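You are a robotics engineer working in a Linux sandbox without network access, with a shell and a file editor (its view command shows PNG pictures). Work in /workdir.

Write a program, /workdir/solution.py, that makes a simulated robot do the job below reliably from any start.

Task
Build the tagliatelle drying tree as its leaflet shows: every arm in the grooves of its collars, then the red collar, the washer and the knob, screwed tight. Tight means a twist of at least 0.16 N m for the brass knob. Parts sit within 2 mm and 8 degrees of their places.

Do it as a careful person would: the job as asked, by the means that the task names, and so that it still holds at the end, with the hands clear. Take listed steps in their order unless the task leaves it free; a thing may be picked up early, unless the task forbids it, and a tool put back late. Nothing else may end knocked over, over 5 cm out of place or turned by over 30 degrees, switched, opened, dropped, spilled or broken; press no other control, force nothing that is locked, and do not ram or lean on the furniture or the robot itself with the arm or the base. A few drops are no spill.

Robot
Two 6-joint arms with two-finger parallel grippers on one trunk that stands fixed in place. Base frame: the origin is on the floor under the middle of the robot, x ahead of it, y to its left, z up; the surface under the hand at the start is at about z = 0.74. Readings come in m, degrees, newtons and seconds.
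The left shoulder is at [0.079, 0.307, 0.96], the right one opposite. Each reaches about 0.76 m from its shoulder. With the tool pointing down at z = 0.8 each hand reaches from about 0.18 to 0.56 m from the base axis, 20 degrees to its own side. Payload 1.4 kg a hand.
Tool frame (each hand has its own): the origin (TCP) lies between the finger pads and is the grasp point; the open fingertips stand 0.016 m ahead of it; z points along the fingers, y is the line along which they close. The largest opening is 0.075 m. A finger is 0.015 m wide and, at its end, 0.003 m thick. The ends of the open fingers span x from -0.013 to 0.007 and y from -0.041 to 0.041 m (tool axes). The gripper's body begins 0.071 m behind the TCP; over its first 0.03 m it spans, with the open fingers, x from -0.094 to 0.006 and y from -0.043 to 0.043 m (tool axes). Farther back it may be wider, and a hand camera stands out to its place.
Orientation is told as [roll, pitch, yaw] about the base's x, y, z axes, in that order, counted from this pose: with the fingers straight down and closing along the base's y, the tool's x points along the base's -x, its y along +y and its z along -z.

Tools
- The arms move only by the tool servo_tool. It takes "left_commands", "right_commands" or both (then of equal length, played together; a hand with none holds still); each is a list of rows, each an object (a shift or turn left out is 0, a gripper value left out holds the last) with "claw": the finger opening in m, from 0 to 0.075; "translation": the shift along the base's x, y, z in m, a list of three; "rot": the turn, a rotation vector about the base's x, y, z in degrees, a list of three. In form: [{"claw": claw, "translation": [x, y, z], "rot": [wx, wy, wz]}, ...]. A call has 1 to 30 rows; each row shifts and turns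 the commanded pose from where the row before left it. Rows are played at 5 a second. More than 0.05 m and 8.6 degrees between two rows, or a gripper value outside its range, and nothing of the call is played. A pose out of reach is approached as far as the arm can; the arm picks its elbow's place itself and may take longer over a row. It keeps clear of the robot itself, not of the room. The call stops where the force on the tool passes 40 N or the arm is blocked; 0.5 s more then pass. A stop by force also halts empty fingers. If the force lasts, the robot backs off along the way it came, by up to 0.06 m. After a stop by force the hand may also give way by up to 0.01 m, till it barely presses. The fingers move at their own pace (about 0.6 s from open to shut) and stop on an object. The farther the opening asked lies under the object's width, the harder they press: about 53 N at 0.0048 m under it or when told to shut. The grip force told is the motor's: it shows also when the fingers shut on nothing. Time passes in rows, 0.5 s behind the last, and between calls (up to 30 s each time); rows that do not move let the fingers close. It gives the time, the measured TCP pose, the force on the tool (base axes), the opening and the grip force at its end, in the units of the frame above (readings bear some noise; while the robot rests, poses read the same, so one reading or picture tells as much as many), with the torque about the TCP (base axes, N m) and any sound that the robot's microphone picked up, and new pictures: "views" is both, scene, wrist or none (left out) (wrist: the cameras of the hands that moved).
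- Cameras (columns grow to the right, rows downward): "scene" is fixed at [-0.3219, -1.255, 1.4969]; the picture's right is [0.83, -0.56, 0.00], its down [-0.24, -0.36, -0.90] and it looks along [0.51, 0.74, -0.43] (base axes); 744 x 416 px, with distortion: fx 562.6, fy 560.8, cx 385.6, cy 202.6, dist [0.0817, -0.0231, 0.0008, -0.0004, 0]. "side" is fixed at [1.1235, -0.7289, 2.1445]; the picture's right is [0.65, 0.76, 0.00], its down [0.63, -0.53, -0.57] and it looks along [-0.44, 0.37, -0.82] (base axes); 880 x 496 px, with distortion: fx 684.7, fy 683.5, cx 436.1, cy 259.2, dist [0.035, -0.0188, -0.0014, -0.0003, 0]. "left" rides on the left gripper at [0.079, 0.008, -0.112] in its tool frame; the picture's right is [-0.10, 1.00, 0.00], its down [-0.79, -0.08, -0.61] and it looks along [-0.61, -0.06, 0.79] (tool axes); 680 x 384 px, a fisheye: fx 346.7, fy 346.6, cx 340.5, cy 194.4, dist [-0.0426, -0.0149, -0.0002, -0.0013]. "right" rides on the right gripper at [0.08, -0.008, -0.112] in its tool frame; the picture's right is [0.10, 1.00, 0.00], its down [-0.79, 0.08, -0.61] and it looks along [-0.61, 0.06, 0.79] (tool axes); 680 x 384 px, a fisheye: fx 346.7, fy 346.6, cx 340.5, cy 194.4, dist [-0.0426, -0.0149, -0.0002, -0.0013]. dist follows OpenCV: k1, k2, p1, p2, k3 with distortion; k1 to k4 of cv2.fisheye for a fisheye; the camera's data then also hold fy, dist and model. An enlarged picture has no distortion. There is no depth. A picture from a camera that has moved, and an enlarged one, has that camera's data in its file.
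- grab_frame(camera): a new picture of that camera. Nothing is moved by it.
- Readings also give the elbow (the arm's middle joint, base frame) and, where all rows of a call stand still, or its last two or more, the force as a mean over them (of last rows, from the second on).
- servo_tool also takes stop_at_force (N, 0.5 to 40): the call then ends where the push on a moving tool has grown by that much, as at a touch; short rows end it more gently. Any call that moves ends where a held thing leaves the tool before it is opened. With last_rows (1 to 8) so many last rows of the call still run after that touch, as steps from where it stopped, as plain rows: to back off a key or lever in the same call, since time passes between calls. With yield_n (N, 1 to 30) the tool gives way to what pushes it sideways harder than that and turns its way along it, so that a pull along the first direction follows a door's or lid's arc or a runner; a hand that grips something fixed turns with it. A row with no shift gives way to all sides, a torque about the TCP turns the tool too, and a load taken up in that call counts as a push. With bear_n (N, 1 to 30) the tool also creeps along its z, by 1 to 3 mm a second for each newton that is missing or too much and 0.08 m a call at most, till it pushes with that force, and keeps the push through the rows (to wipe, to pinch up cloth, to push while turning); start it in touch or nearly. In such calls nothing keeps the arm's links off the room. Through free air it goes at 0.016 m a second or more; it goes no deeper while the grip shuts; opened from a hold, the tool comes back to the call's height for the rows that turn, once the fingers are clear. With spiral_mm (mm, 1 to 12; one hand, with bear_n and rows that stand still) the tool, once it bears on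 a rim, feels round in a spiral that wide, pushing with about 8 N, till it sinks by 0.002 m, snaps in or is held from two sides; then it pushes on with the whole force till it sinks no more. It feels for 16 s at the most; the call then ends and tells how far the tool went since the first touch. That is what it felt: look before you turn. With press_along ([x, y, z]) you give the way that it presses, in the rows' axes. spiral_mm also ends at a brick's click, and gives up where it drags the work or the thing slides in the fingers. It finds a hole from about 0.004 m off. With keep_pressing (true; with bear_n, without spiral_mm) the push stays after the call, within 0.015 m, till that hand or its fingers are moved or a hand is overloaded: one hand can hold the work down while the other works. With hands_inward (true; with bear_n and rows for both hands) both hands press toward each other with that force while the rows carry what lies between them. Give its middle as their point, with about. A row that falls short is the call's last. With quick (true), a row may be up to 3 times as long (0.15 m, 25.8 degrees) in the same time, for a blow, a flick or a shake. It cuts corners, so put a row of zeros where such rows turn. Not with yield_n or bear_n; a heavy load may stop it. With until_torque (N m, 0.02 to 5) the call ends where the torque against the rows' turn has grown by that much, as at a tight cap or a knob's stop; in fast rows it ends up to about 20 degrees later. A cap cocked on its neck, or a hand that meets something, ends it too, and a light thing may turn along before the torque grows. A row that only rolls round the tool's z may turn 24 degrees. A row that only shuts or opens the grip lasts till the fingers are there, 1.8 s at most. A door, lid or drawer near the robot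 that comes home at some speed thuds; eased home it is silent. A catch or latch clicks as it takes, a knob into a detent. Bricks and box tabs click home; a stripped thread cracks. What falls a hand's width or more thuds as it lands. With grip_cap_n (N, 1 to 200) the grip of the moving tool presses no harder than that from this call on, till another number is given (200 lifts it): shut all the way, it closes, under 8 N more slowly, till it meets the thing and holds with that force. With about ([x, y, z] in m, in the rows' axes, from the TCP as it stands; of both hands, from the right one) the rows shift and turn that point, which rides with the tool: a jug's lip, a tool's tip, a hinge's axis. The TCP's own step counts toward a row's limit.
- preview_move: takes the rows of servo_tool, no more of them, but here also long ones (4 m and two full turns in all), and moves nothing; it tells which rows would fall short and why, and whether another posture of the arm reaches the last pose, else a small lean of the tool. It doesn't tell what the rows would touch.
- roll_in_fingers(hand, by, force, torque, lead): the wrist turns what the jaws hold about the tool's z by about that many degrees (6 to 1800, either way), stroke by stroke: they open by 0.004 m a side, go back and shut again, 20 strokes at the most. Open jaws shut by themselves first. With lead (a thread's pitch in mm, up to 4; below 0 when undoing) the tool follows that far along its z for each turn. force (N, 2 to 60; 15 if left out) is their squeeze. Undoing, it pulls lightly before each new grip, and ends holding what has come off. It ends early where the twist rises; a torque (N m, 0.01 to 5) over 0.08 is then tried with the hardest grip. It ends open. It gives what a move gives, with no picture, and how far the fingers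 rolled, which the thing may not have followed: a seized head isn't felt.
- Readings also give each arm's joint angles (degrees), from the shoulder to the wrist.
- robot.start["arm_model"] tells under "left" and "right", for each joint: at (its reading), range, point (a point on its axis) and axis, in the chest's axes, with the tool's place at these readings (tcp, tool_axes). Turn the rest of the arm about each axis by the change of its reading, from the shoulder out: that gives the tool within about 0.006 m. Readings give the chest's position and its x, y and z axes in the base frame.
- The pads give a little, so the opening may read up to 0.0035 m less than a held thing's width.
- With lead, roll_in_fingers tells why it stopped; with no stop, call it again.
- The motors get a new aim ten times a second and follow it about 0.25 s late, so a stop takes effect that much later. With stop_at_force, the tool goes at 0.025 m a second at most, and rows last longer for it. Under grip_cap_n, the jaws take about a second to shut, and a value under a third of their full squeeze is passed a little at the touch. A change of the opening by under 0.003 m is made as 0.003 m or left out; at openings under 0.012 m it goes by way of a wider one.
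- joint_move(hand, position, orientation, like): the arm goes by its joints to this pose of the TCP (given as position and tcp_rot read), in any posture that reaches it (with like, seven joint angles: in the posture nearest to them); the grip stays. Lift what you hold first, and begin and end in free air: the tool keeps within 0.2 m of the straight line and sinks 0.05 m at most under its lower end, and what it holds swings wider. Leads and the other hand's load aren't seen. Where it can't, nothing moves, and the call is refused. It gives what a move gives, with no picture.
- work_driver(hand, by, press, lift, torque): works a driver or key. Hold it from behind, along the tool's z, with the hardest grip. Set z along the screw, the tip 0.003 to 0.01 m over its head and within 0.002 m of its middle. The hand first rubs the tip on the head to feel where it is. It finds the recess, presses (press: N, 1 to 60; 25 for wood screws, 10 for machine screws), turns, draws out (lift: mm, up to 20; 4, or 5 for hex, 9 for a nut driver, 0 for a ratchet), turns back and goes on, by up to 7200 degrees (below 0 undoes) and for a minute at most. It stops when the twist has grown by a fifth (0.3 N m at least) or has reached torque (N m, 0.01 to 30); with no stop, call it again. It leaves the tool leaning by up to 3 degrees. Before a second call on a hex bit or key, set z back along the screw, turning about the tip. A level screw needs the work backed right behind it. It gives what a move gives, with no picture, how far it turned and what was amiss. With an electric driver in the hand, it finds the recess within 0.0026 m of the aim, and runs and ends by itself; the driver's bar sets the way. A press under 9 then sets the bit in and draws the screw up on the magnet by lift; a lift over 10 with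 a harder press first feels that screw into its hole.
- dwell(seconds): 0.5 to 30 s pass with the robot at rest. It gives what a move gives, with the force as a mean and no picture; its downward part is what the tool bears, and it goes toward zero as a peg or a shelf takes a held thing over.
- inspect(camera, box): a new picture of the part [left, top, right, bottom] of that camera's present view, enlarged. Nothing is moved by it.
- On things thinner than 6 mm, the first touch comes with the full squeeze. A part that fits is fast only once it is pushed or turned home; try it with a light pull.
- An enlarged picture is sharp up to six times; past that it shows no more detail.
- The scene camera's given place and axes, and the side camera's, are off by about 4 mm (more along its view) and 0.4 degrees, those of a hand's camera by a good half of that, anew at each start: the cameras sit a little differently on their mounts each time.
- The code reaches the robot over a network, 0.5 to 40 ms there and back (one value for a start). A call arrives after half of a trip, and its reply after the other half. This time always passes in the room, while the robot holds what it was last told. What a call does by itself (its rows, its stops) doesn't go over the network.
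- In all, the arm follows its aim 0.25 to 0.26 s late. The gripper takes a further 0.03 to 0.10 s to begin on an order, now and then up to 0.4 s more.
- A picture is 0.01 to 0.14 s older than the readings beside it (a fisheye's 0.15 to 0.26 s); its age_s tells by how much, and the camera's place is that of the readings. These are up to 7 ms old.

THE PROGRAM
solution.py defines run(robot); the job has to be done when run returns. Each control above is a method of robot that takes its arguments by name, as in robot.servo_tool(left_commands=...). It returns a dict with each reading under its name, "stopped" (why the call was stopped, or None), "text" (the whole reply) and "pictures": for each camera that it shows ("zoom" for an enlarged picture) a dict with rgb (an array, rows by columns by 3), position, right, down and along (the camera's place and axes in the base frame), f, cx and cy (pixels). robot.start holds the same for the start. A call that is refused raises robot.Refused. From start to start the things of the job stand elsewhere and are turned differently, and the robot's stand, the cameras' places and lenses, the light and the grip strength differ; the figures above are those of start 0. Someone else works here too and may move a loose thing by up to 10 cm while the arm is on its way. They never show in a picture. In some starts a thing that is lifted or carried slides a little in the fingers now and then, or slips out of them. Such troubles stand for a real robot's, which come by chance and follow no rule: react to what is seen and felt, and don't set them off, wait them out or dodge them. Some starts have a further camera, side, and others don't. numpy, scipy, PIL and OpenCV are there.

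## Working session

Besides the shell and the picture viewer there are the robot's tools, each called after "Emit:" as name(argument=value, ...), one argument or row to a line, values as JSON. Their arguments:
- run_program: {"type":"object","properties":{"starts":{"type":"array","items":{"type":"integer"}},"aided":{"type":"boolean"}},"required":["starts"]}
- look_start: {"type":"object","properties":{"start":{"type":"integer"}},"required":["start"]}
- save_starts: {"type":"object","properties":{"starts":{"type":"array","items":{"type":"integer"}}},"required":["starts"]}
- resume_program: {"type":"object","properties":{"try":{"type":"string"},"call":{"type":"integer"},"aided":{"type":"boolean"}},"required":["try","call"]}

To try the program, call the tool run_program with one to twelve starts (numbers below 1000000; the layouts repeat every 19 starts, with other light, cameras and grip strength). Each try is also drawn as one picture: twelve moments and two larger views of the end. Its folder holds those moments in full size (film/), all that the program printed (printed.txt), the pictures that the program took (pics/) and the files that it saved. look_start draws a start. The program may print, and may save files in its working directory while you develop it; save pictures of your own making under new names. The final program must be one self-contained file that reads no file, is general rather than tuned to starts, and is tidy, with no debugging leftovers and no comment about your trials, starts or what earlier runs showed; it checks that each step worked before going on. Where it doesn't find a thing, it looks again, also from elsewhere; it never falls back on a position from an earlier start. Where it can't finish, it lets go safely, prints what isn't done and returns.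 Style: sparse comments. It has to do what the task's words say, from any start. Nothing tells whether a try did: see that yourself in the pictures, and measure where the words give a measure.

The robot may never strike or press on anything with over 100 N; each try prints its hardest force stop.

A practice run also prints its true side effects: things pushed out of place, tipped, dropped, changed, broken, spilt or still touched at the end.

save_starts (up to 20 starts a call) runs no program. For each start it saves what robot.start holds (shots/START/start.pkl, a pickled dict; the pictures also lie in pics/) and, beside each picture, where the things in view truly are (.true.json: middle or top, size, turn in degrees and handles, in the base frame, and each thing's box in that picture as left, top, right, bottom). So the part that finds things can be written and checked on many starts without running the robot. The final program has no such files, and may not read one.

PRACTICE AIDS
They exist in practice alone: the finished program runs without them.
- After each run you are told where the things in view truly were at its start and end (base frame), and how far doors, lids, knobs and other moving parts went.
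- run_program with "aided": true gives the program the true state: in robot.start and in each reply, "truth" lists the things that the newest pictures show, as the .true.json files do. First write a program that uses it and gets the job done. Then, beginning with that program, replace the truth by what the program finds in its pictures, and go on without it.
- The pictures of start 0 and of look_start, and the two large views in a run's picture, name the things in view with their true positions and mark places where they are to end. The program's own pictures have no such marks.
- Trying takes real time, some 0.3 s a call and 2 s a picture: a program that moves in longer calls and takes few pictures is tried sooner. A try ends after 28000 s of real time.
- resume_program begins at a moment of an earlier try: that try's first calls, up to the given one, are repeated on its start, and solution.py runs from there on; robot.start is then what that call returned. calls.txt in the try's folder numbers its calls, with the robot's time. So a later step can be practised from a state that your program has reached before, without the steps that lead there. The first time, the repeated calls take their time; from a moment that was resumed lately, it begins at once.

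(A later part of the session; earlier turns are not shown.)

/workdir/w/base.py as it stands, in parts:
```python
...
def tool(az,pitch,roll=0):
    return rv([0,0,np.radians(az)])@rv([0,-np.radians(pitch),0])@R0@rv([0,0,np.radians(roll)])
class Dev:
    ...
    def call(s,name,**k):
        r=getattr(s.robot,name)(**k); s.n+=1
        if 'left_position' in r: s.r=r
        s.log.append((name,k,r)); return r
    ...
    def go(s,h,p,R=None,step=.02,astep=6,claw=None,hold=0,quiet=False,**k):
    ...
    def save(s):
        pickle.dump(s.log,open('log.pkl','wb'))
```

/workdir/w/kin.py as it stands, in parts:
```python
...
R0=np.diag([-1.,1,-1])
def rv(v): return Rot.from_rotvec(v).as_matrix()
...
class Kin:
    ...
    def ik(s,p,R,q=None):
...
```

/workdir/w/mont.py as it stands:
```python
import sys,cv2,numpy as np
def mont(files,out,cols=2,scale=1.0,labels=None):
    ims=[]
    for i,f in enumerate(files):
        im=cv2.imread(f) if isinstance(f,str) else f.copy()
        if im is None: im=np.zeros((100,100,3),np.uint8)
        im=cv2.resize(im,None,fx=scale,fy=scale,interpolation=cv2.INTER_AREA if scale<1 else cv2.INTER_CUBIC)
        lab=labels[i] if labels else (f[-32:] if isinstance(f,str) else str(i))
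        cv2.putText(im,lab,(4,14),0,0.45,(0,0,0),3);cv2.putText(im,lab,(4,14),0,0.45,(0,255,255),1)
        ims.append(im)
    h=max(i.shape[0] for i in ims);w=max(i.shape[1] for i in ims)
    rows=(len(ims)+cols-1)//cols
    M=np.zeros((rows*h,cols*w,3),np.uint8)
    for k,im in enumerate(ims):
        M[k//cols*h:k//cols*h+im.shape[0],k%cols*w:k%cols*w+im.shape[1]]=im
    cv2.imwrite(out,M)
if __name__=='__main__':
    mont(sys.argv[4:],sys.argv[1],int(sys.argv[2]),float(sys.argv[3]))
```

View /workdir/w/m1.png

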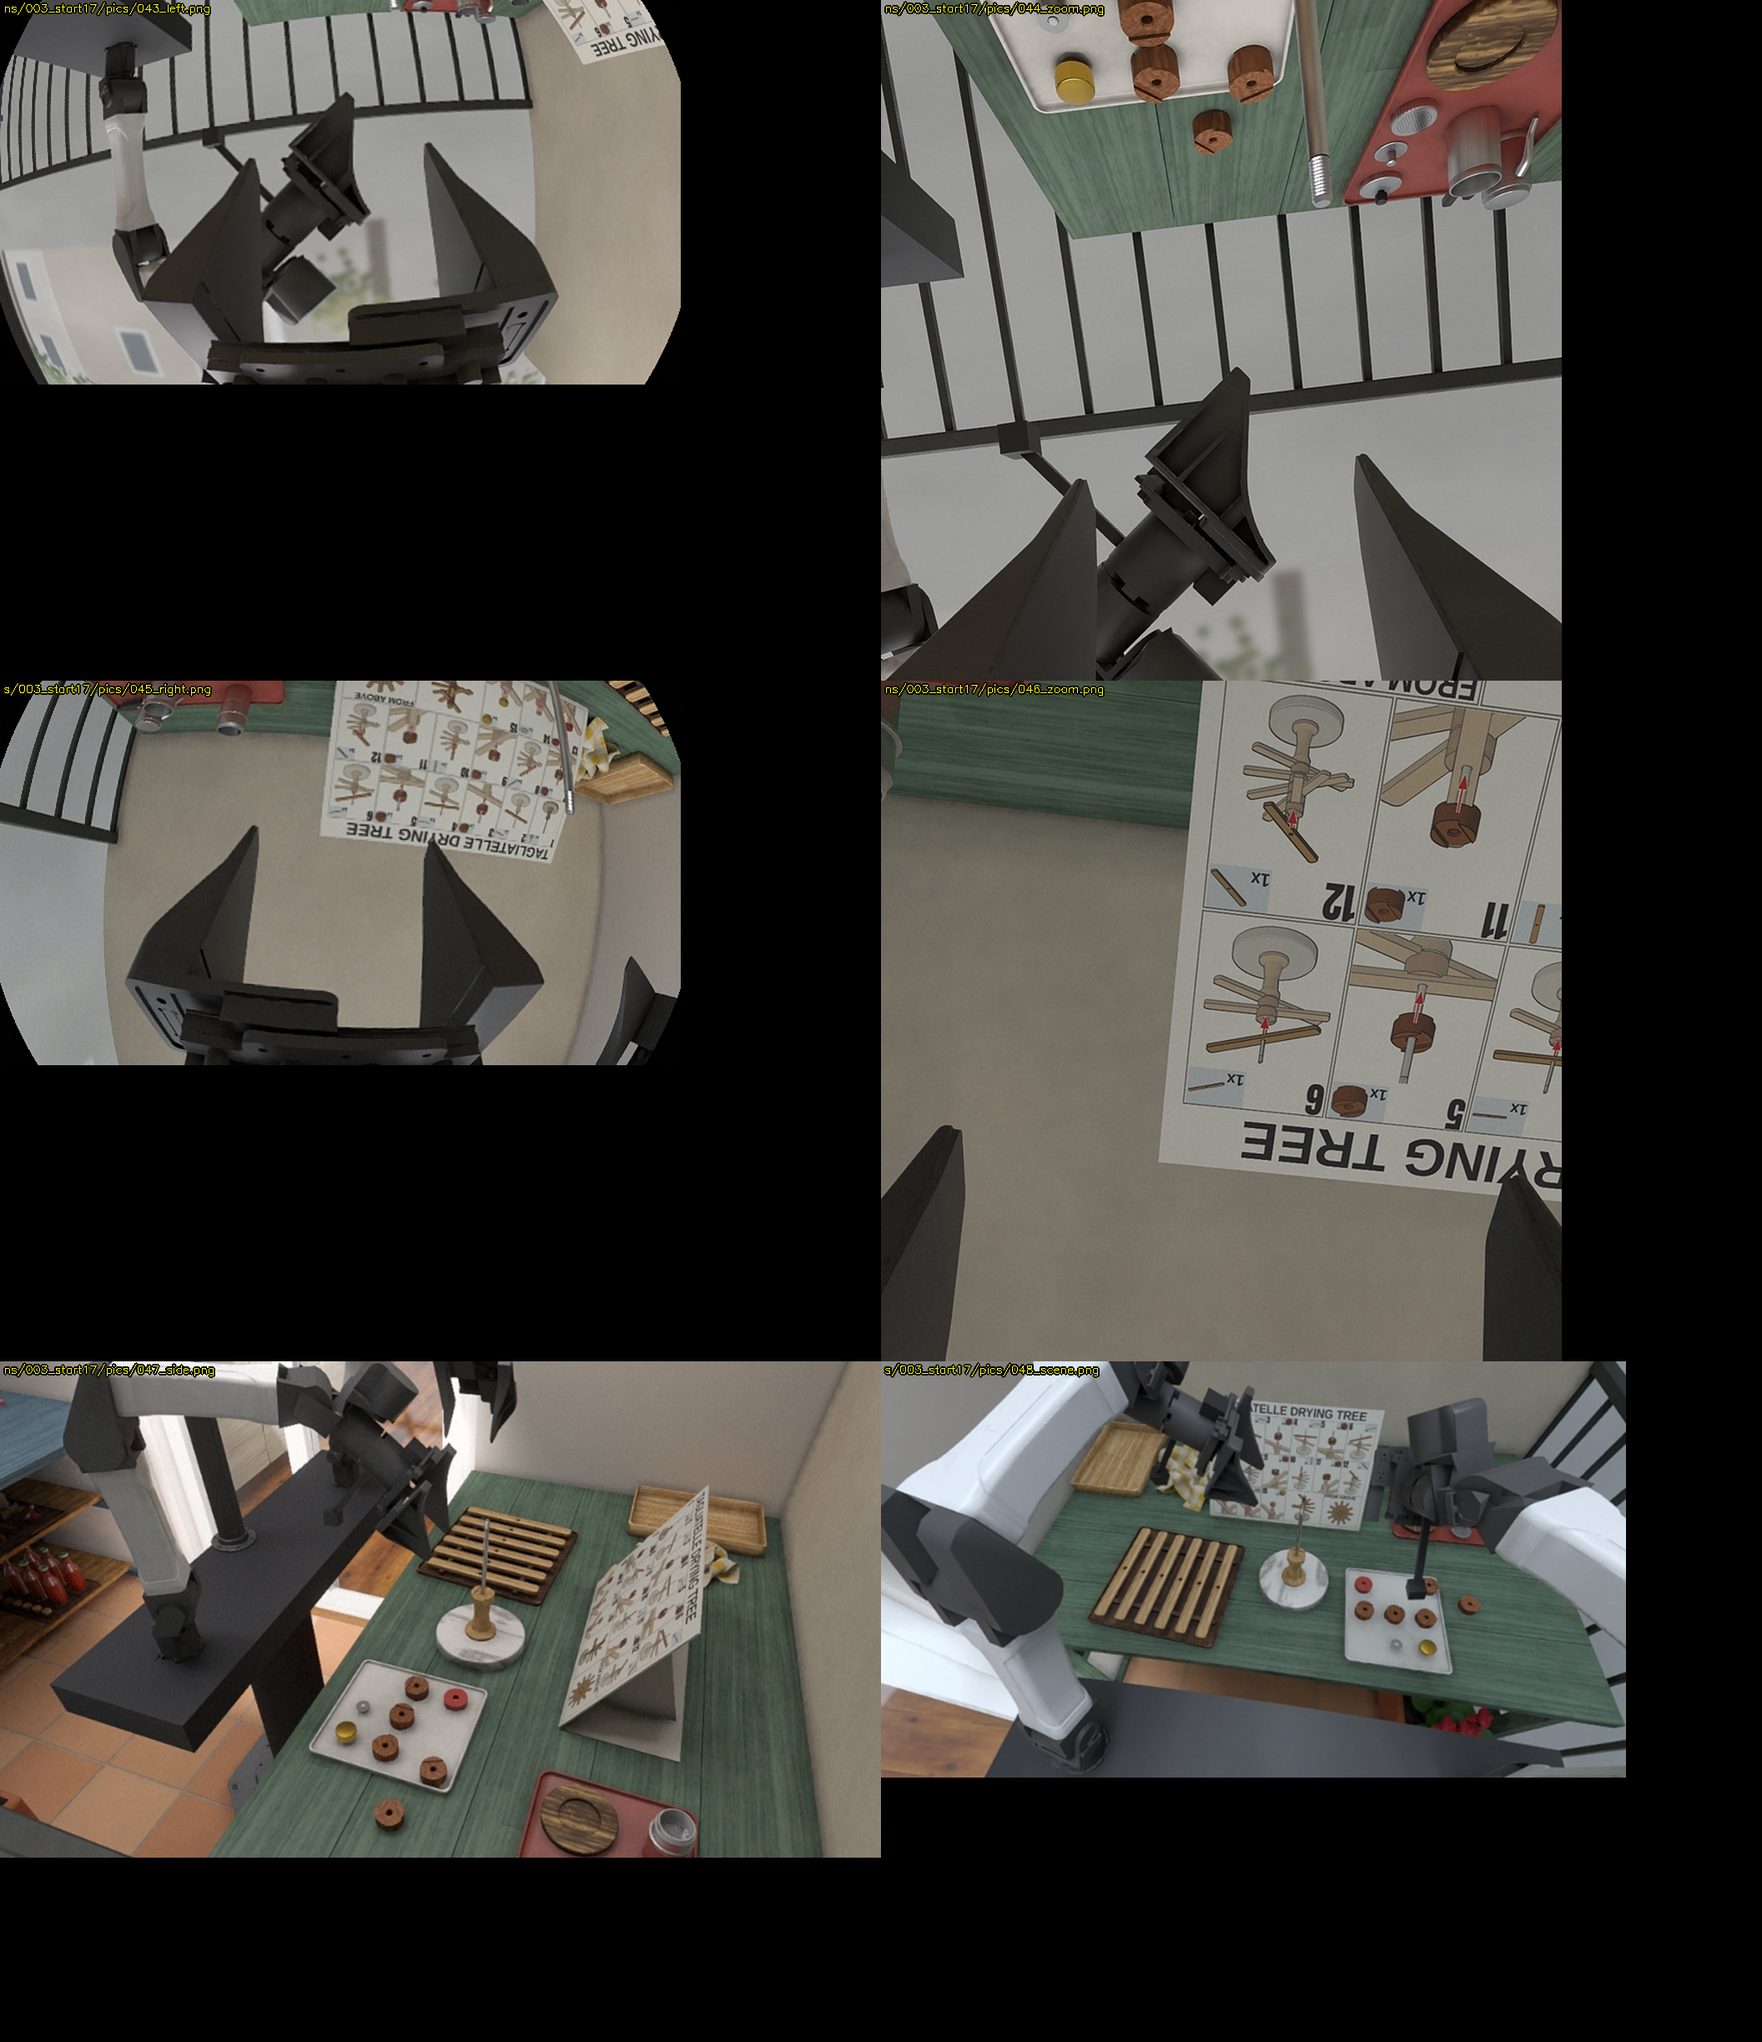

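```bash
cd /workdir; cat runs/003_start17/pics/04[346]*.json; echo; cat > w/a1.py <<'E'
import sys; sys.path.insert(0,'w')
from kin import *
np.set_printoptions(precision=2,suppress=True,linewidth=200)
L=pickle.load(open(sys.argv[1]+'/log.pkl','rb'))
st=L[0][2]; h='right'
k=Kin(st['arm_model'][h],np.array(st['chest position']))
def pose(r): return np.array(r[h+'_position']),Rot.from_euler('xyz',r[h+'_tcp_rot'],degrees=True).as_matrix()@R0
p,R=pose(st); q=k.at
for n,a,r in L[1:]:
    if h+'_commands' not in a: continue
    for row in a[h+'_commands']:
        p=p+row.get('translation',[0,0,0]); R=rv(np.radians(row.get('rot',[0,0,0])))@R
    q,e=k.ik(p,R,q); qm,e=k.ik(*pose(r),q)
    print(np.degrees(q),np.degrees(qm-q))
print(L[-1][2].keys(), L[1][2].keys())
E
python3 w/a1.py runs/003_start17
```

```text
{"position": [0.4268, 0.2212, 1.1087], "right": [0.9953, -0.0155, 0.0959], "down": [-0.0934, 0.1218, 0.9881], "along": [-0.027, -0.9925, 0.1198], "f": 346.7, "cx": 340.5, "cy": 194.4, "fy": 346.6, "dist": [-0.0426, -0.0149, -0.0002, -0.0013], "model": "fisheye", "age_s": 0.24}{"position": [0.4263, 0.2211, 1.1082], "right": [0.9955, -0.0193, 0.0936], "down": [-0.0905, 0.1226, 0.9883], "along": [-0.0306, -0.9922, 0.1203], "f": 534.4, "cx": 341.1, "cy": 536.2, "age_s": 0.224}{"position": [0.3057, -0.1597, 1.071], "right": [-0.066, 0.9957, -0.0651], "down": [0.0606, 0.069, 0.9957], "along": [0.9959, 0.0619, -0.0649], "f": 1071.9, "cx": 341.8, "cy": 603.2, "age_s": 0.225}
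[ 21.46  -7.22 108.89  50.09 100.54  18.81] [ 0.27  0.84 -0.86  2.08 -0.84  0.87]
[ 21.46  -7.22 108.89  50.09 100.54  18.81] [ 0.34  0.83 -0.74  1.09 -0.64  0.51]
[ 21.46  -7.22 108.89  50.09 100.54  18.81] [ 0.34  0.83 -0.74  1.09 -0.64  0.51]
[ 21.38  -7.02 108.71  50.05 100.5   18.74] [ 0.38  0.63 -0.57  1.1  -0.67  0.45]
[ 21.31  -6.82 108.54  50.01 100.47  18.67] [ 0.34  0.45 -0.41  1.12 -0.69  0.41]
[ 21.23  -6.62 108.37  49.97 100.43  18.6 ] [ 0.19  0.28 -0.26  1.17 -0.61  0.38]
[ 21.16  -6.42 108.19  49.93 100.4   18.54] [ 0.33  0.11 -0.14  1.26 -0.5   0.42]
[ 21.23  -6.62 108.37  49.97 100.43  18.6 ] [ 0.21  0.29 -0.3   1.22 -0.55  0.31]
[ 21.31  -6.82 108.54  50.01 100.47  18.67] [ 0.14  0.49 -0.48  1.18 -0.59  0.25]
[ 21.38  -7.02 108.71  50.05 100.5   18.74] [ 0.11  0.69 -0.65  1.15 -0.6   0.22]
[ 21.46  -7.22 108.89  50.09 100.54  18.81] [ 0.07  0.81 -0.73  1.   -0.59  0.17]
[ 21.65  -7.13 108.81  50.11 100.63  18.98] [-0.01  0.7  -0.6   0.95 -0.68  0.  ]
[ 21.85  -7.04 108.72  50.14 100.72  19.16] [-0.2   0.61 -0.51  0.91 -0.81 -0.26]
[ 22.04  -6.95 108.64  50.16 100.81  19.33] [-0.34  0.55 -0.47  0.93 -0.79 -0.37]
[ 22.23  -6.86 108.56  50.19 100.9   19.5 ] [-0.41  0.5  -0.42  0.94 -0.77 -0.52]
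[ 22.04  -6.95 108.64  50.16 100.81  19.33] [-0.21  0.59 -0.51  0.97 -0.68 -0.34]
[ 21.85  -7.04 108.72  50.14 100.72  19.16] [-0.08  0.65 -0.56  0.98 -0.61 -0.22]
[ 21.65  -7.13 108.81  50.11 100.63  18.98] [-0.03  0.75 -0.65  1.   -0.54 -0.09]
[ 21.46  -7.22 108.89  50.09 100.54  18.81] [ 0.07  0.78 -0.65  1.01 -0.45  0.09]
[ 21.46  -7.2  108.42  50.54 100.54  18.81] [ 0.07  0.76 -0.19  0.56 -0.45  0.09]
[ 21.46  -7.18 107.94  50.99 100.54  18.81] [ 0.05  0.73  0.27  0.13 -0.46  0.07]
[ 21.46  -7.16 107.47  51.44 100.54  18.81] [ 0.04  0.78  0.49 -0.23 -0.43  0.05]
[ 21.46  -7.13 106.99  51.89 100.54  18.81] [ 0.06  0.72  0.7  -0.5  -0.44  0.13]
[ 21.46  -7.15 107.47  51.44 100.54  18.81] [ 0.05  0.69  0.28 -0.07 -0.49  0.03]
[ 21.46  -7.18 107.94  50.99 100.54  18.81] [ 0.05  0.75 -0.23  0.4  -0.44  0.12]
[ 21.46  -7.2  108.42  50.54 100.54  18.81] [ 0.05  0.77 -0.68  0.83 -0.44  0.12]
[ 21.46  -7.22 108.89  50.09 100.54  18.81] [ 0.06  0.83 -1.12  1.21 -0.44  0.13]
[ 21.46  -7.2  113.42  45.54 100.54  18.81] [ 0.1   0.81 -0.71  1.7  -0.39  0.15]
[ 21.46  -7.22 108.89  50.09 100.54  18.81] [ 0.07  0.72  0.97 -1.18 -0.4   0.06]
[ 25.25  -5.32 107.11  50.64 102.31  22.22] [-0.32 -0.81  1.11 -0.77 -1.17 -1.07]
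[ 21.46  -7.22 108.89  50.09 100.54  18.81] [-0.07  1.1  -0.7  -0.17  0.63  0.85]
[ 20.03  -3.21 105.29  49.45  99.86  17.53] [ 0.17 -0.68  1.04  0.64  0.45  0.58]
[ 21.46  -7.22 108.89  50.09 100.54  18.81] [-0.54  1.23 -1.18 -0.15 -0.3  -0.74]
[ 27.31   0.62  96.93  35.82 110.58  18.37] [-0.31 -0.77  0.82  1.57 -1.15  0.55]
dict_keys(['stopped', 'text', 'taken', 'truth', 'pictures']) dict_keys(['stopped', 'text', 'time_s', 'left_position', 'left_tcp_rot', 'left_force', 'left_moment', 'left_opening', 'left_grasp_force', 'left_joint angles', 'left_elbow', 'right_position', 'right_tcp_rot', 'right_force', 'right_moment', 'right_opening', 'right_grasp_force', 'right_joint angles', 'right_elbow', "right joints allow a turn about the tool's z of", 'chest position', 'chest axes', 'head pan, tilt', 'truth', 'pictures'])
```

```bash
cd /workdir; cat > w/e2.py <<'E'
def proj(pic,X):
    d=np.array(X)-pic['position']; x,y,z=d@pic['right'],d@pic['down'],d@pic['along']
    r=np.hypot(x,y); th=np.arctan2(r,z); k=pic['dist']; t=th*(1+k[0]*th**2+k[1]*th**4+k[2]*th**6+k[3]*th**8)
    return np.array([pic['cx']+pic['f']*t*x/r,pic['cy']+pic['fy']*t*y/r])
def run(robot):
    D=Dev(robot)
    def z(h,box):
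        try:
            r=D.call('inspect',camera=h,box=[int(b) for b in box]); p=r['pictures']['zoom']
            print(D.n,box,r['text'],p['rgb'].shape,p['f'],p['cx'],p['cy'],p['along'])
        except robot.Refused as e: print(box,'refused',e)
    try:
        D.go('left',[.42,.28,.87],tool(0,0))
        z('left',[0,0,680,384]); z('left',[100,0,580,384]);z('left',[200,-150,480,100]);z('left',[280,0,400,100]);z('left',[280,0,400,20]);z('left',[330,0,350,120]);z('left',[560,0,680,120])
        D.go('right',[.41,-.235,.84],tool(0,-10))
        z('right',[100,0,580,384]);z('right',[260,40,420,140])
        D.go('right',[.37,-.235,.81],tool(0,35))
        z('right',[100,0,580,384]);z('right',[260,40,420,140])
        D.go('right',[.37,-.15,.93],tool(20,35))
        D.go('right',[.43,-.04,.90],tool(35,35))
        z('right',[100,0,580,384]);z('right',[260,0,420,140])
        D.go('right',[.43,-.04,1.02],tool(35,45))
        z('right',[100,0,580,384]);z('right',[280,60,400,180])
    finally: D.save()
E
cat w/base.py w/e2.py > solution.py
```

```text
(no output)
```

Emit:
run_program(
  starts=[17],
)

```text
start 17: the program ran to its end; ended at 14 s after 21 calls; force stops 0; side effects: none; picture: runs/004_start17/film.png
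truly, at the start (base frame, m): marble tree foot middle [0.48, 0.004, 0.876], turned 76.0 degrees; drying arm middle [0.449, 0.421, 0.761], turned -6.0 degrees; drying arm middle [0.444, 0.373, 0.761], turned -6.0 degrees; drying arm middle [0.44, 0.325, 0.761], turned -6.0 degrees; drying arm middle [0.435, 0.278, 0.761], turned -6.0 degrees; drying arm middle [0.43, 0.23, 0.761], turned -6.0 degrees; drying arm middle [0.426, 0.182, 0.761], turned -6.0 degrees; grooved collar middle [0.467, -0.407, 0.751], turned 115.0 degrees; grooved collar middle [0.502, -0.319, 0.756], turned 9.0 degrees; grooved collar middle [0.415, -0.167, 0.756], turned -110.0 degrees; grooved collar middle [0.415, -0.235, 0.756], turned -15.0 degrees; grooved collar middle [0.415, -0.303, 0.756], turned -60.0 degrees; red top collar middle [0.487, -0.167, 0.752], turned -70.0 degrees; wide washer middle [0.343, -0.235, 0.755], turned -90.0 degrees; brass knob middle [0.343, -0.297, 0.756], turned -90.0 degrees; collar tray middle [0.415, -0.235, 0.748], turned -90.0 degrees
truly, at the end (base frame, m): marble tree foot middle [0.48, 0.004, 0.876], turned 76.0 degrees; drying arm middle [0.449, 0.421, 0.761], turned -6.0 degrees; drying arm middle [0.444, 0.373, 0.761], turned -6.0 degrees; drying arm middle [0.44, 0.325, 0.761], turned -6.0 degrees; drying arm middle [0.435, 0.278, 0.761], turned -6.0 degrees; drying arm middle [0.43, 0.23, 0.761], turned -6.0 degrees; drying arm middle [0.426, 0.182, 0.761], turned -6.0 degrees; grooved collar middle [0.467, -0.407, 0.751], turned 115.0 degrees; grooved collar middle [0.502, -0.319, 0.756], turned 9.0 degrees; grooved collar middle [0.415, -0.167, 0.756], turned -110.0 degrees; grooved collar middle [0.415, -0.235, 0.756], turned -15.0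 degrees; grooved collar middle [0.415, -0.303, 0.756], turned -60.0 degrees; red top collar middle [0.487, -0.167, 0.752], turned -70.0 degrees; wide washer middle [0.343, -0.235, 0.755], turned -90.0 degrees; brass knob middle [0.343, -0.297, 0.756], turned -90.0 degrees; drying arm tray middle [0.437, 0.302, 0.748], turned -96.0 degrees
6 times; it has an f, cx and cy of its own (680, 680, 3) 158.5 339.9 339.9 [ 0.6003 -0.0555 -0.7978]
3 [100, 0, 580, 384] 0.93 times; it has an f, cx and cy of its own (680, 680, 3) 321.2 341.1 344.9 [ 0.6012 -0.0554 -0.7972]
[200, -150, 480, 100] refused -150 is not a number from 0 to 384
4 [280, 0, 400, 100] 4.89 times; it has an f, cx and cy of its own (680, 680, 3) 1694.9 342.9 1128.2 [ 0.6017 -0.0556 -0.7968]
5 [280, 0, 400, 20] 4.89 times; it has an f, cx and cy of its own (680, 680, 3) 1694.9 342.9 1364.0 [ 0.6019 -0.0556 -0.7966]
6 [330, 0, 350, 120] 4.65 times; it has an f, cx and cy of its own (680, 680, 3) 1610.6 342.4 1031.8 [ 0.6021 -0.0555 -0.7965]
7 [560, 0, 680, 120] 1.04 times; it has an f, cx and cy of its own (680, 680, 3) 361.2 -94.7 774.4 [ 0.6022 -0.0555 -0.7964]
8 right t 6.0 cmd [ 0.41  -0.235  0.84 ] err mm [-4.5  0.9  4.4] deg [-0.4  0.2 -0.5] F [-8.2, -0.9, -0.3] M [0.02, 0.0, -0.07] o 0.075 
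9 [100, 0, 580, 384] 0.93 times; it has an f, cx and cy of its own (680, 680, 3) 321.2 341.1 344.9 [ 0.4614  0.0497 -0.8858]
10 [260, 40, 420, 140] 3.83 times; it has an f, cx and cy of its own (680, 680, 3) 1328.1 342.3 773.3 [ 0.4625  0.0506 -0.8852]
11 right t 8.2 cmd [ 0.37  -0.235  0.81 ] err mm [-12.5  -2.1  -8.5] deg [-0.3  4.   0.6] F [5.3, -0.6, -0.8] M [0.03, 0.14, 0.09] o 0.075 
12 [100, 0, 580, 384] 0.93 times; it has an f, cx and cy of its own (680, 680, 3) 321.2 341.1 344.9 [ 0.9324  0.067  -0.3551]
13 [260, 40, 420, 140] 3.83 times; it has an f, cx and cy of its own (680, 680, 3) 1328.1 342.3 773.3 [ 0.9358  0.0671 -0.3462]
14 right t 10.5 cmd [ 0.37 -0.15  0.93] err mm [ 0.6 -2.5 -7.3] deg [ 0.1 -0.2 -1.4] F [1.4, -1.0, -2.9] M [0.04, -0.11, -0.07] o 0.075 
15 right t 12.4 cmd [ 0.43 -0.04  0.9 ] err mm [-3.8 -7.4  1.6] deg [-0.3  0.6 -1.2] F [-5.3, -4.7, -1.2] M [-0.08, 0.07, -0.08] o 0.075 
16 [100, 0, 580, 384] 0.93 times; it has an f, cx and cy of its own (680, 680, 3) 321.2 341.1 344.9 [ 0.7555  0.5777 -0.309 ]
17 [260, 0, 420, 140] 3.63 times; it has an f, cx and cy of its own (680, 680, 3) 1257.9 342.1 853.3 [ 0.7548  0.5787 -0.3089]
18 right t 14.2 cmd [ 0.43 -0.04  1.02] err mm [ 3.7  0.4 -9. ] deg [-0.1  0.5 -0.7] F [-1.0, -0.6, -3.4] M [0.08, -0.05, -0.04] o 0.075 
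19 [100, 0, 580, 384] 0.93 times; it has an f, cx and cy of its own (680, 680, 3) 321.2 341.1 344.9 [ 0.7824  0.6079 -0.1351]
20 [280, 60, 400, 180] 5.23 times; it has an f, cx and cy of its own (680, 680, 3) 1811.9 342.7 755.1 [ 0.7819  0.6079 -0.1378]
```

```bash
cd /workdir; ls runs/004_start17/pics/*zoom*.png; python3 w/mont.py w/m1.png 3 0.9 $(ls runs/004_start17/pics/*zoom*.png | sed -n '1,3p;7,12p;14p')
```

```text
runs/004_start17/pics/002_zoom.png
runs/004_start17/pics/003_zoom.png
runs/004_start17/pics/004_zoom.png
runs/004_start17/pics/005_zoom.png
runs/004_start17/pics/006_zoom.png
runs/004_start17/pics/007_zoom.png
runs/004_start17/pics/010_zoom.png
runs/004_start17/pics/011_zoom.png
runs/004_start17/pics/013_zoom.png
runs/004_start17/pics/014_zoom.png
runs/004_start17/pics/018_zoom.png
runs/004_start17/pics/019_zoom.png
runs/004_start17/pics/021_zoom.png
runs/004_start17/pics/022_zoom.png
```

View /workdir/w/m1.png

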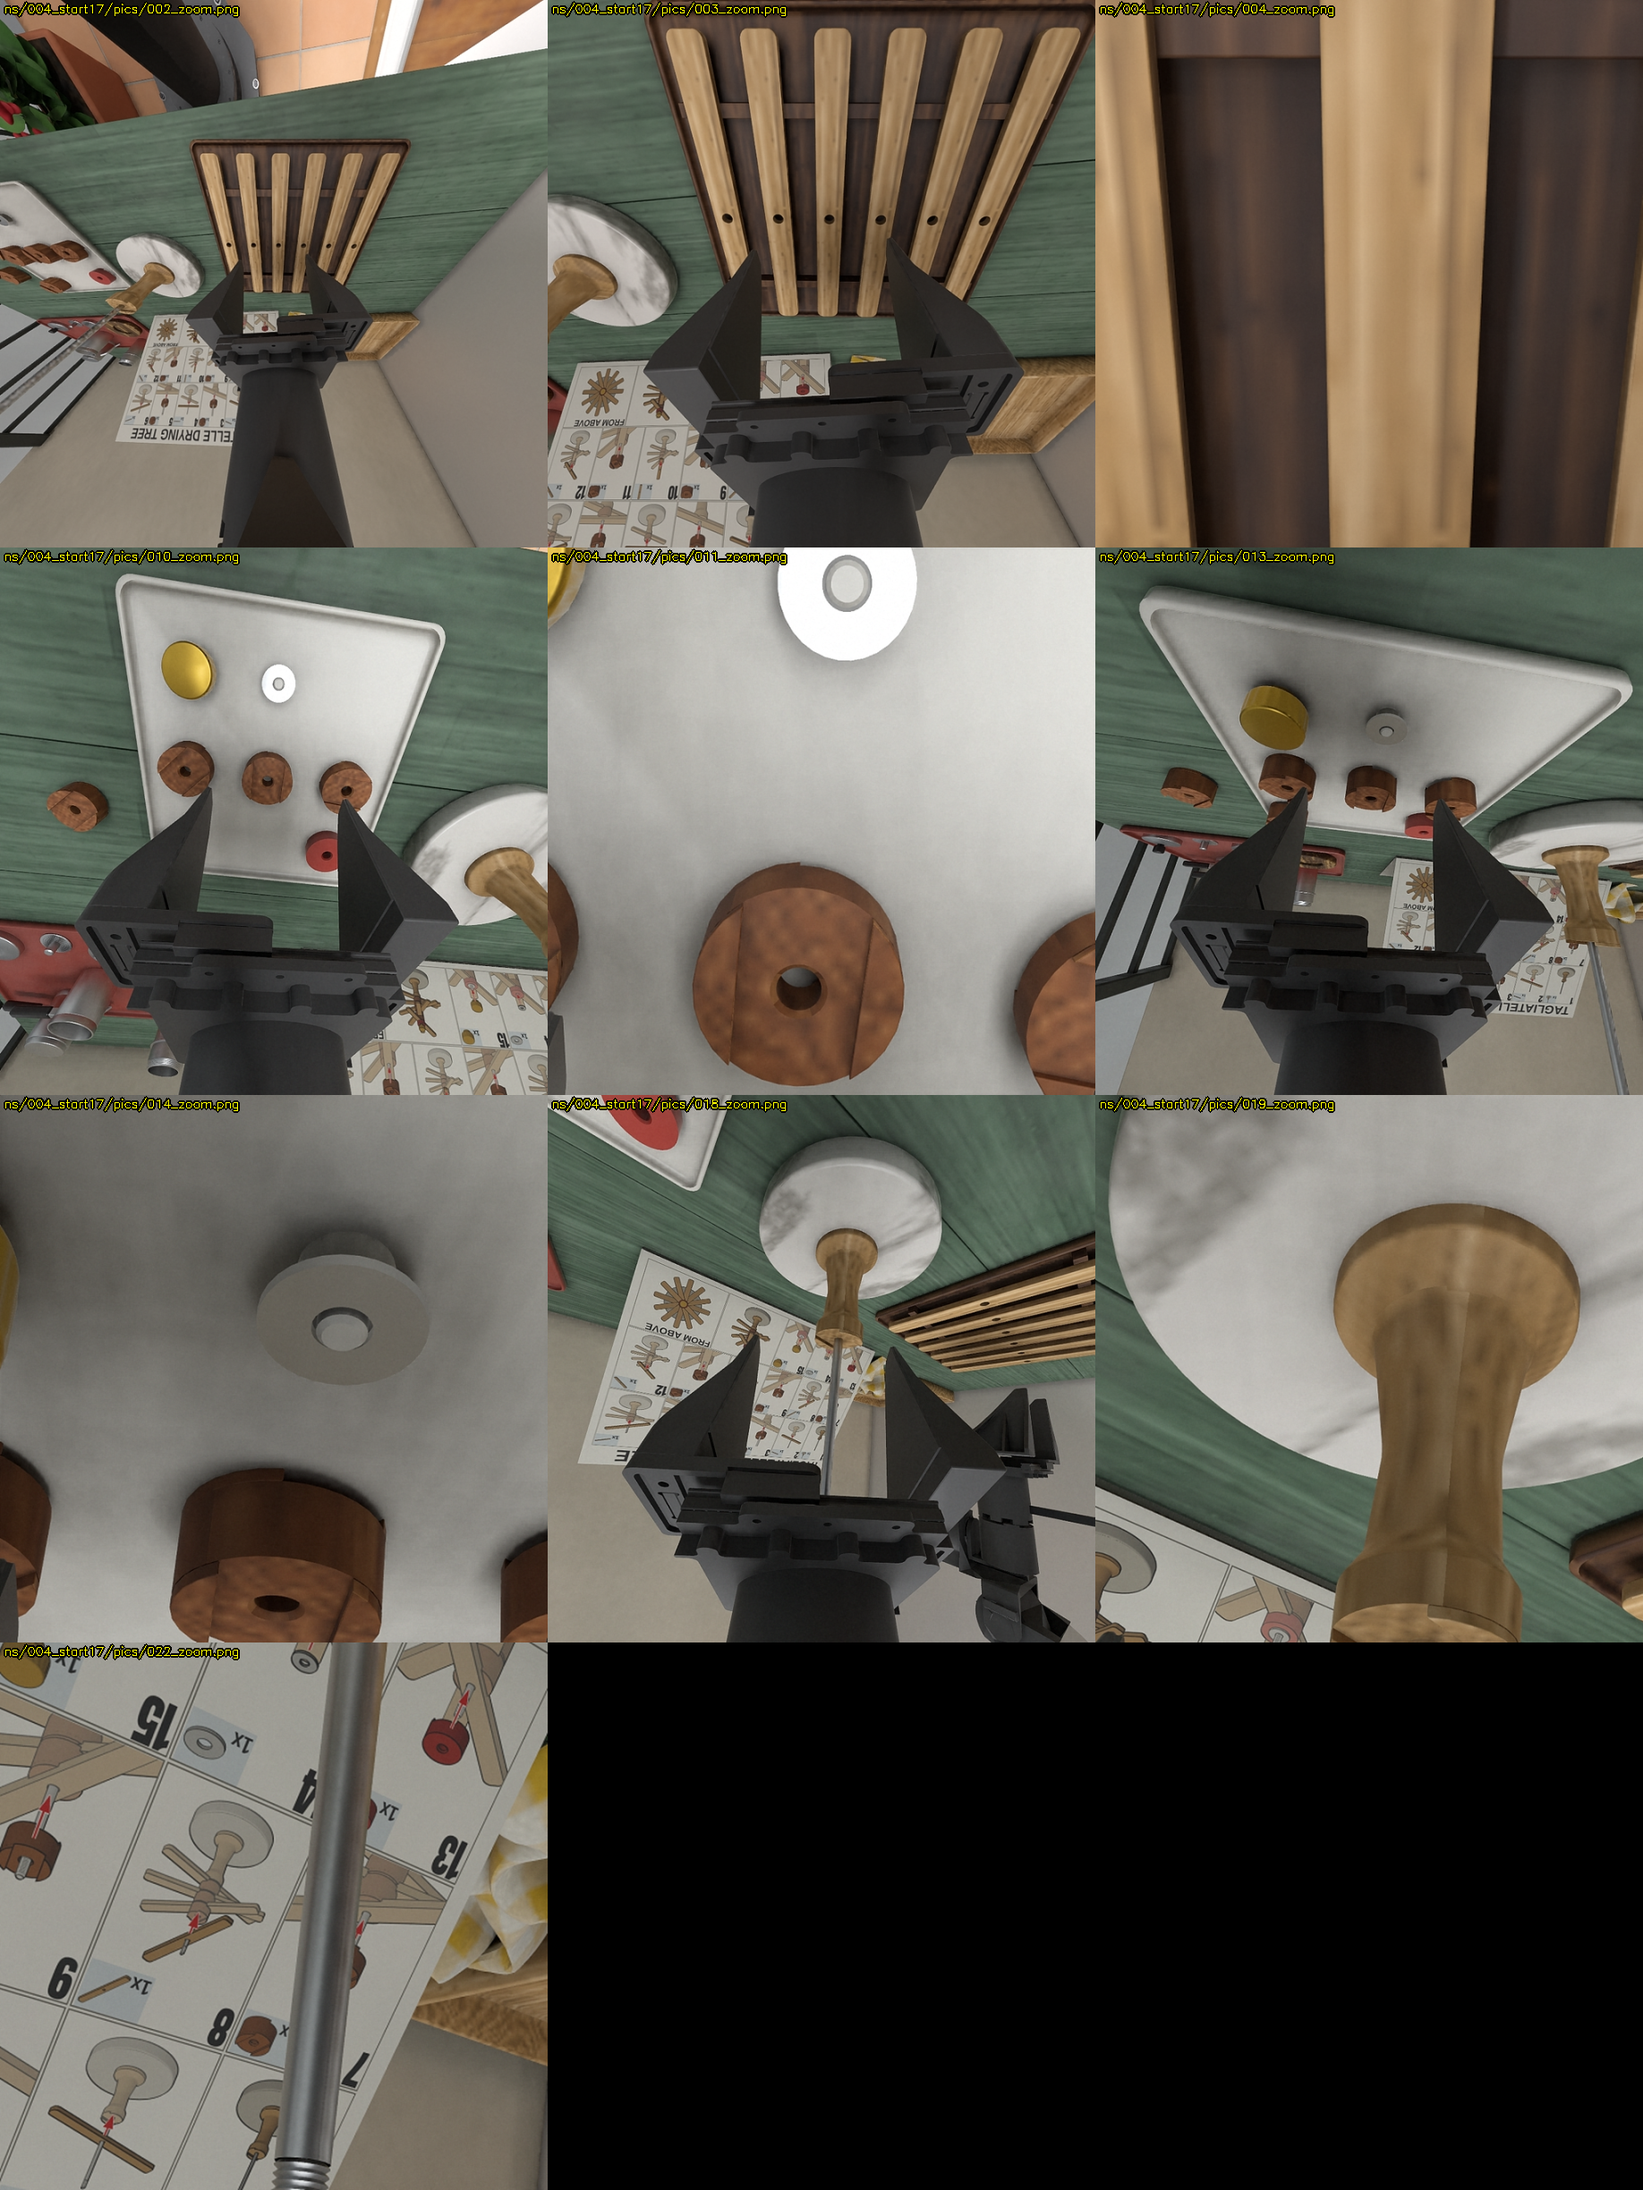

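```bash
cd /workdir; cat > w/e3.py <<'E'
def run(robot):
    D=Dev(robot)
    T=robot.start['truth']
    foot=[t for t in T if 'foot' in t['name']][0]['centre']
    rng=np.random.default_rng(1)
    try:
        for h,s in(('right',-1),('left',1)):
            k=Kin(robot.start['arm_model'][h],np.array(robot.start['chest position']))
            p0,Rs=D.cmd[h]
            D.go(h,[.3,s*.4,1.0],tool(0,10),quiet=True)
            n=0
            while n<30:
                p=np.array([rng.uniform(.33,.58),foot[1]+s*rng.uniform(.07,.4),rng.uniform(.85,1.05)])
                az=rng.uniform(-35,75)*-s; pitch=rng.uniform(-5,48)
                R=tool(az,pitch,rng.uniform(-15,15))
                if np.hypot(*(p[:2]-foot[:2]))<.15 or p[1]*s<foot[1]*s+.12 and (pitch<25 or az*-s<20): continue
                q,e=k.ik(p,R)
                if e>1e-4 or np.min(np.r_[q-k.rng[:,0],k.rng[:,1]-q])<.1: continue
                if n and np.linalg.norm(p-D.cmd[h][0])>.2: continue
                D.go(h,p,R,step=.03,astep=8,hold=4,quiet=True); n+=1
                D.call('inspect',camera=h,box=[140,0,540,60])
            D.go(h,[.3,s*.45,1.0],tool(0,10),quiet=True)
    finally: D.save()
E
cat w/base.py <(sed -n '/^class Kin/,/^if __name__/p' w/kin.py | head -n -1) w/e3.py > solution.py
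```

```text
(no output)
```

Emit:
run_program(
  starts=[17,8,5],
  aided=true,
)

```text
start 17: the program ran to its end; ended at 176 s after 124 calls; force stops 0; side effects: none; picture: runs/005_start17/film.png
truly, at the start (base frame, m): marble tree foot middle [0.48, 0.004, 0.876], turned 76.0 degrees; drying arm middle [0.449, 0.421, 0.761], turned -6.0 degrees; drying arm middle [0.444, 0.373, 0.761], turned -6.0 degrees; drying arm middle [0.44, 0.325, 0.761], turned -6.0 degrees; drying arm middle [0.435, 0.278, 0.761], turned -6.0 degrees; drying arm middle [0.43, 0.23, 0.761], turned -6.0 degrees; drying arm middle [0.426, 0.182, 0.761], turned -6.0 degrees; grooved collar middle [0.467, -0.407, 0.751], turned 115.0 degrees; grooved collar middle [0.502, -0.319, 0.756], turned 9.0 degrees; grooved collar middle [0.415, -0.167, 0.756], turned -110.0 degrees; grooved collar middle [0.415, -0.235, 0.756], turned -15.0 degrees; grooved collar middle [0.415, -0.303, 0.756], turned -60.0 degrees; red top collar middle [0.487, -0.167, 0.752], turned -70.0 degrees; wide washer middle [0.343, -0.235, 0.755], turned -90.0 degrees; brass knob middle [0.343, -0.297, 0.756], turned -90.0 degrees; collar tray middle [0.415, -0.235, 0.748], turned -90.0 degrees
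truly, at the end (base frame, m): marble tree foot middle [0.48, 0.004, 0.876], turned 76.0 degrees; drying arm middle [0.449, 0.421, 0.761], turned -6.0 degrees; drying arm middle [0.444, 0.373, 0.761], turned -6.0 degrees; drying arm middle [0.44, 0.325, 0.761], turned -6.0 degrees; drying arm middle [0.435, 0.278, 0.761], turned -6.0 degrees; drying arm middle [0.43, 0.23, 0.761], turned -6.0 degrees; drying arm middle [0.426, 0.182, 0.761], turned -6.0 degrees; grooved collar middle [0.467, -0.407, 0.751], turned 115.0 degrees; grooved collar middle [0.502, -0.319, 0.756], turned 9.0 degrees; grooved collar middle [0.415, -0.167, 0.756], turned -110.0 degrees; grooved collar middle [0.415, -0.235, 0.756], turned -15.0 degrees; grooved collar middle [0.415, -0.303, 0.756], turned -60.0 degrees; red top collar middle [0.487, -0.167, 0.752], turned -70.0 degrees; wide washer middle [0.343, -0.235, 0.755], turned -90.0 degrees; brass knob middle [0.343, -0.297, 0.756], turned -90.0 degrees; drying arm tray middle [0.437, 0.302, 0.748], turned -96.0 degrees

start 8: the program ran to its end; ended at 171 s after 124 calls; force stops 0; side effects: none; picture: runs/005_start8/film.png
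truly, at the start (base frame, m): marble tree foot middle [0.469, -0.033, 0.876], turned -112.0 degrees; drying arm middle [0.484, 0.375, 0.761], turned 1.0 degrees; drying arm middle [0.484, 0.327, 0.761], turned 1.0 degrees; drying arm middle [0.485, 0.279, 0.761], turned 1.0 degrees; drying arm middle [0.486, 0.231, 0.761], turned 1.0 degrees; drying arm middle [0.486, 0.183, 0.761], turned 1.0 degrees; drying arm middle [0.487, 0.135, 0.761], turned 1.0 degrees; grooved collar middle [0.656, -0.273, 0.751], turned -84.0 degrees; grooved collar middle [0.628, -0.444, 0.751], turned -74.0 degrees; grooved collar middle [0.412, -0.207, 0.756], turned -97.0 degrees; grooved collar middle [0.465, -0.285, 0.756], turned -15.0 degrees; grooved collar middle [0.465, -0.353, 0.756], turned -60.0 degrees; red top collar middle [0.537, -0.217, 0.752], turned -70.0 degrees; wide washer middle [0.393, -0.285, 0.755], turned -90.0 degrees; brass knob middle [0.393, -0.347, 0.756], turned -90.0 degrees; collar tray middle [0.465, -0.285, 0.748], turned -90.0 degrees
truly, at the end (base frame, m): marble tree foot middle [0.469, -0.033, 0.876], turned -112.0 degrees; drying arm middle [0.484, 0.375, 0.761], turned 1.0 degrees; drying arm middle [0.484, 0.327, 0.761], turned 1.0 degrees; drying arm middle [0.485, 0.279, 0.761], turned 1.0 degrees; drying arm middle [0.486, 0.231, 0.761], turned 1.0 degrees; drying arm middle [0.486, 0.183, 0.761], turned 1.0 degrees; drying arm middle [0.487, 0.135, 0.761], turned 1.0 degrees; grooved collar middle [0.656, -0.273, 0.751], turned -84.0 degrees; grooved collar middle [0.628, -0.444, 0.751], turned -74.0 degrees; grooved collar middle [0.412, -0.207, 0.756], turned -97.0 degrees; grooved collar middle [0.465, -0.285, 0.756], turned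 -15.0 degrees; grooved collar middle [0.465, -0.353, 0.756], turned -60.0 degrees; red top collar middle [0.537, -0.217, 0.752], turned -70.0 degrees; wide washer middle [0.393, -0.285, 0.755], turned -90.0 degrees; brass knob middle [0.393, -0.347, 0.756], turned -90.0 degrees; collar tray middle [0.465, -0.285, 0.748], turned -90.0 degrees

start 5: the program ran to its end; ended at 171 s after 124 calls; force stops 0; side effects: none; picture: runs/005_start5/film.png
truly, at the start (base frame, m): marble tree foot middle [0.586, 0.01, 0.876], turned -64.0 degrees; drying arm middle [0.533, 0.423, 0.761], turned 1.0 degrees; drying arm middle [0.534, 0.375, 0.761], turned 1.0 degrees; drying arm middle [0.535, 0.327, 0.761], turned 1.0 degrees; drying arm middle [0.535, 0.279, 0.761], turned 1.0 degrees; drying arm middle [0.536, 0.231, 0.761], turned 1.0 degrees; drying arm middle [0.537, 0.183, 0.761], turned 1.0 degrees; grooved collar middle [0.687, -0.223, 0.751], turned -176.0 degrees; grooved collar middle [0.682, -0.315, 0.751], turned -136.0 degrees; grooved collar middle [0.515, -0.167, 0.756], turned -110.0 degrees; grooved collar middle [0.515, -0.235, 0.756], turned -15.0 degrees; grooved collar middle [0.432, -0.185, 0.756], turned -176.0 degrees; red top collar middle [0.587, -0.167, 0.752], turned -70.0 degrees; wide washer middle [0.443, -0.235, 0.755], turned -90.0 degrees; brass knob middle [0.423, -0.279, 0.756], turned 170.0 degrees; collar tray middle [0.515, -0.235, 0.748], turned -90.0 degrees
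truly, at the end (base frame, m): marble tree foot middle [0.586, 0.01, 0.876], turned -64.0 degrees; drying arm middle [0.533, 0.423, 0.761], turned 1.0 degrees; drying arm middle [0.534, 0.375, 0.761], turned 1.0 degrees; drying arm middle [0.535, 0.327, 0.761], turned 1.0 degrees; drying arm middle [0.535, 0.279, 0.761], turned 1.0 degrees; drying arm middle [0.536, 0.231, 0.761], turned 1.0 degrees; drying arm middle [0.537, 0.183, 0.761], turned 1.0 degrees; grooved collar middle [0.687, -0.223, 0.751], turned -176.0 degrees; grooved collar middle [0.682, -0.315, 0.751], turned -136.0 degrees; grooved collar middle [0.515, -0.167, 0.756], turned -110.0 degrees; grooved collar middle [0.515, -0.235, 0.756], turned -15.0 degrees; grooved collar middle [0.432, -0.185, 0.756], turned -176.0 degrees; red top collar middle [0.587, -0.167, 0.752], turned -70.0 degrees; wide washer middle [0.443, -0.235, 0.755], turned -90.0 degrees; brass knob middle [0.423, -0.279, 0.756], turned 170.0 degrees; drying arm tray middle [0.535, 0.303, 0.748], turned -89.0 degrees
```

```bash
cd /workdir; ls runs; python3 w/mont.py w/m1.png 6 0.4 $(ls runs/005*/pics/*zoom*.png | sed -n '1,12p;31,42p')
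```

```text
002_start5
003_start17
004_start17
005_start17
005_start5
005_start8
```

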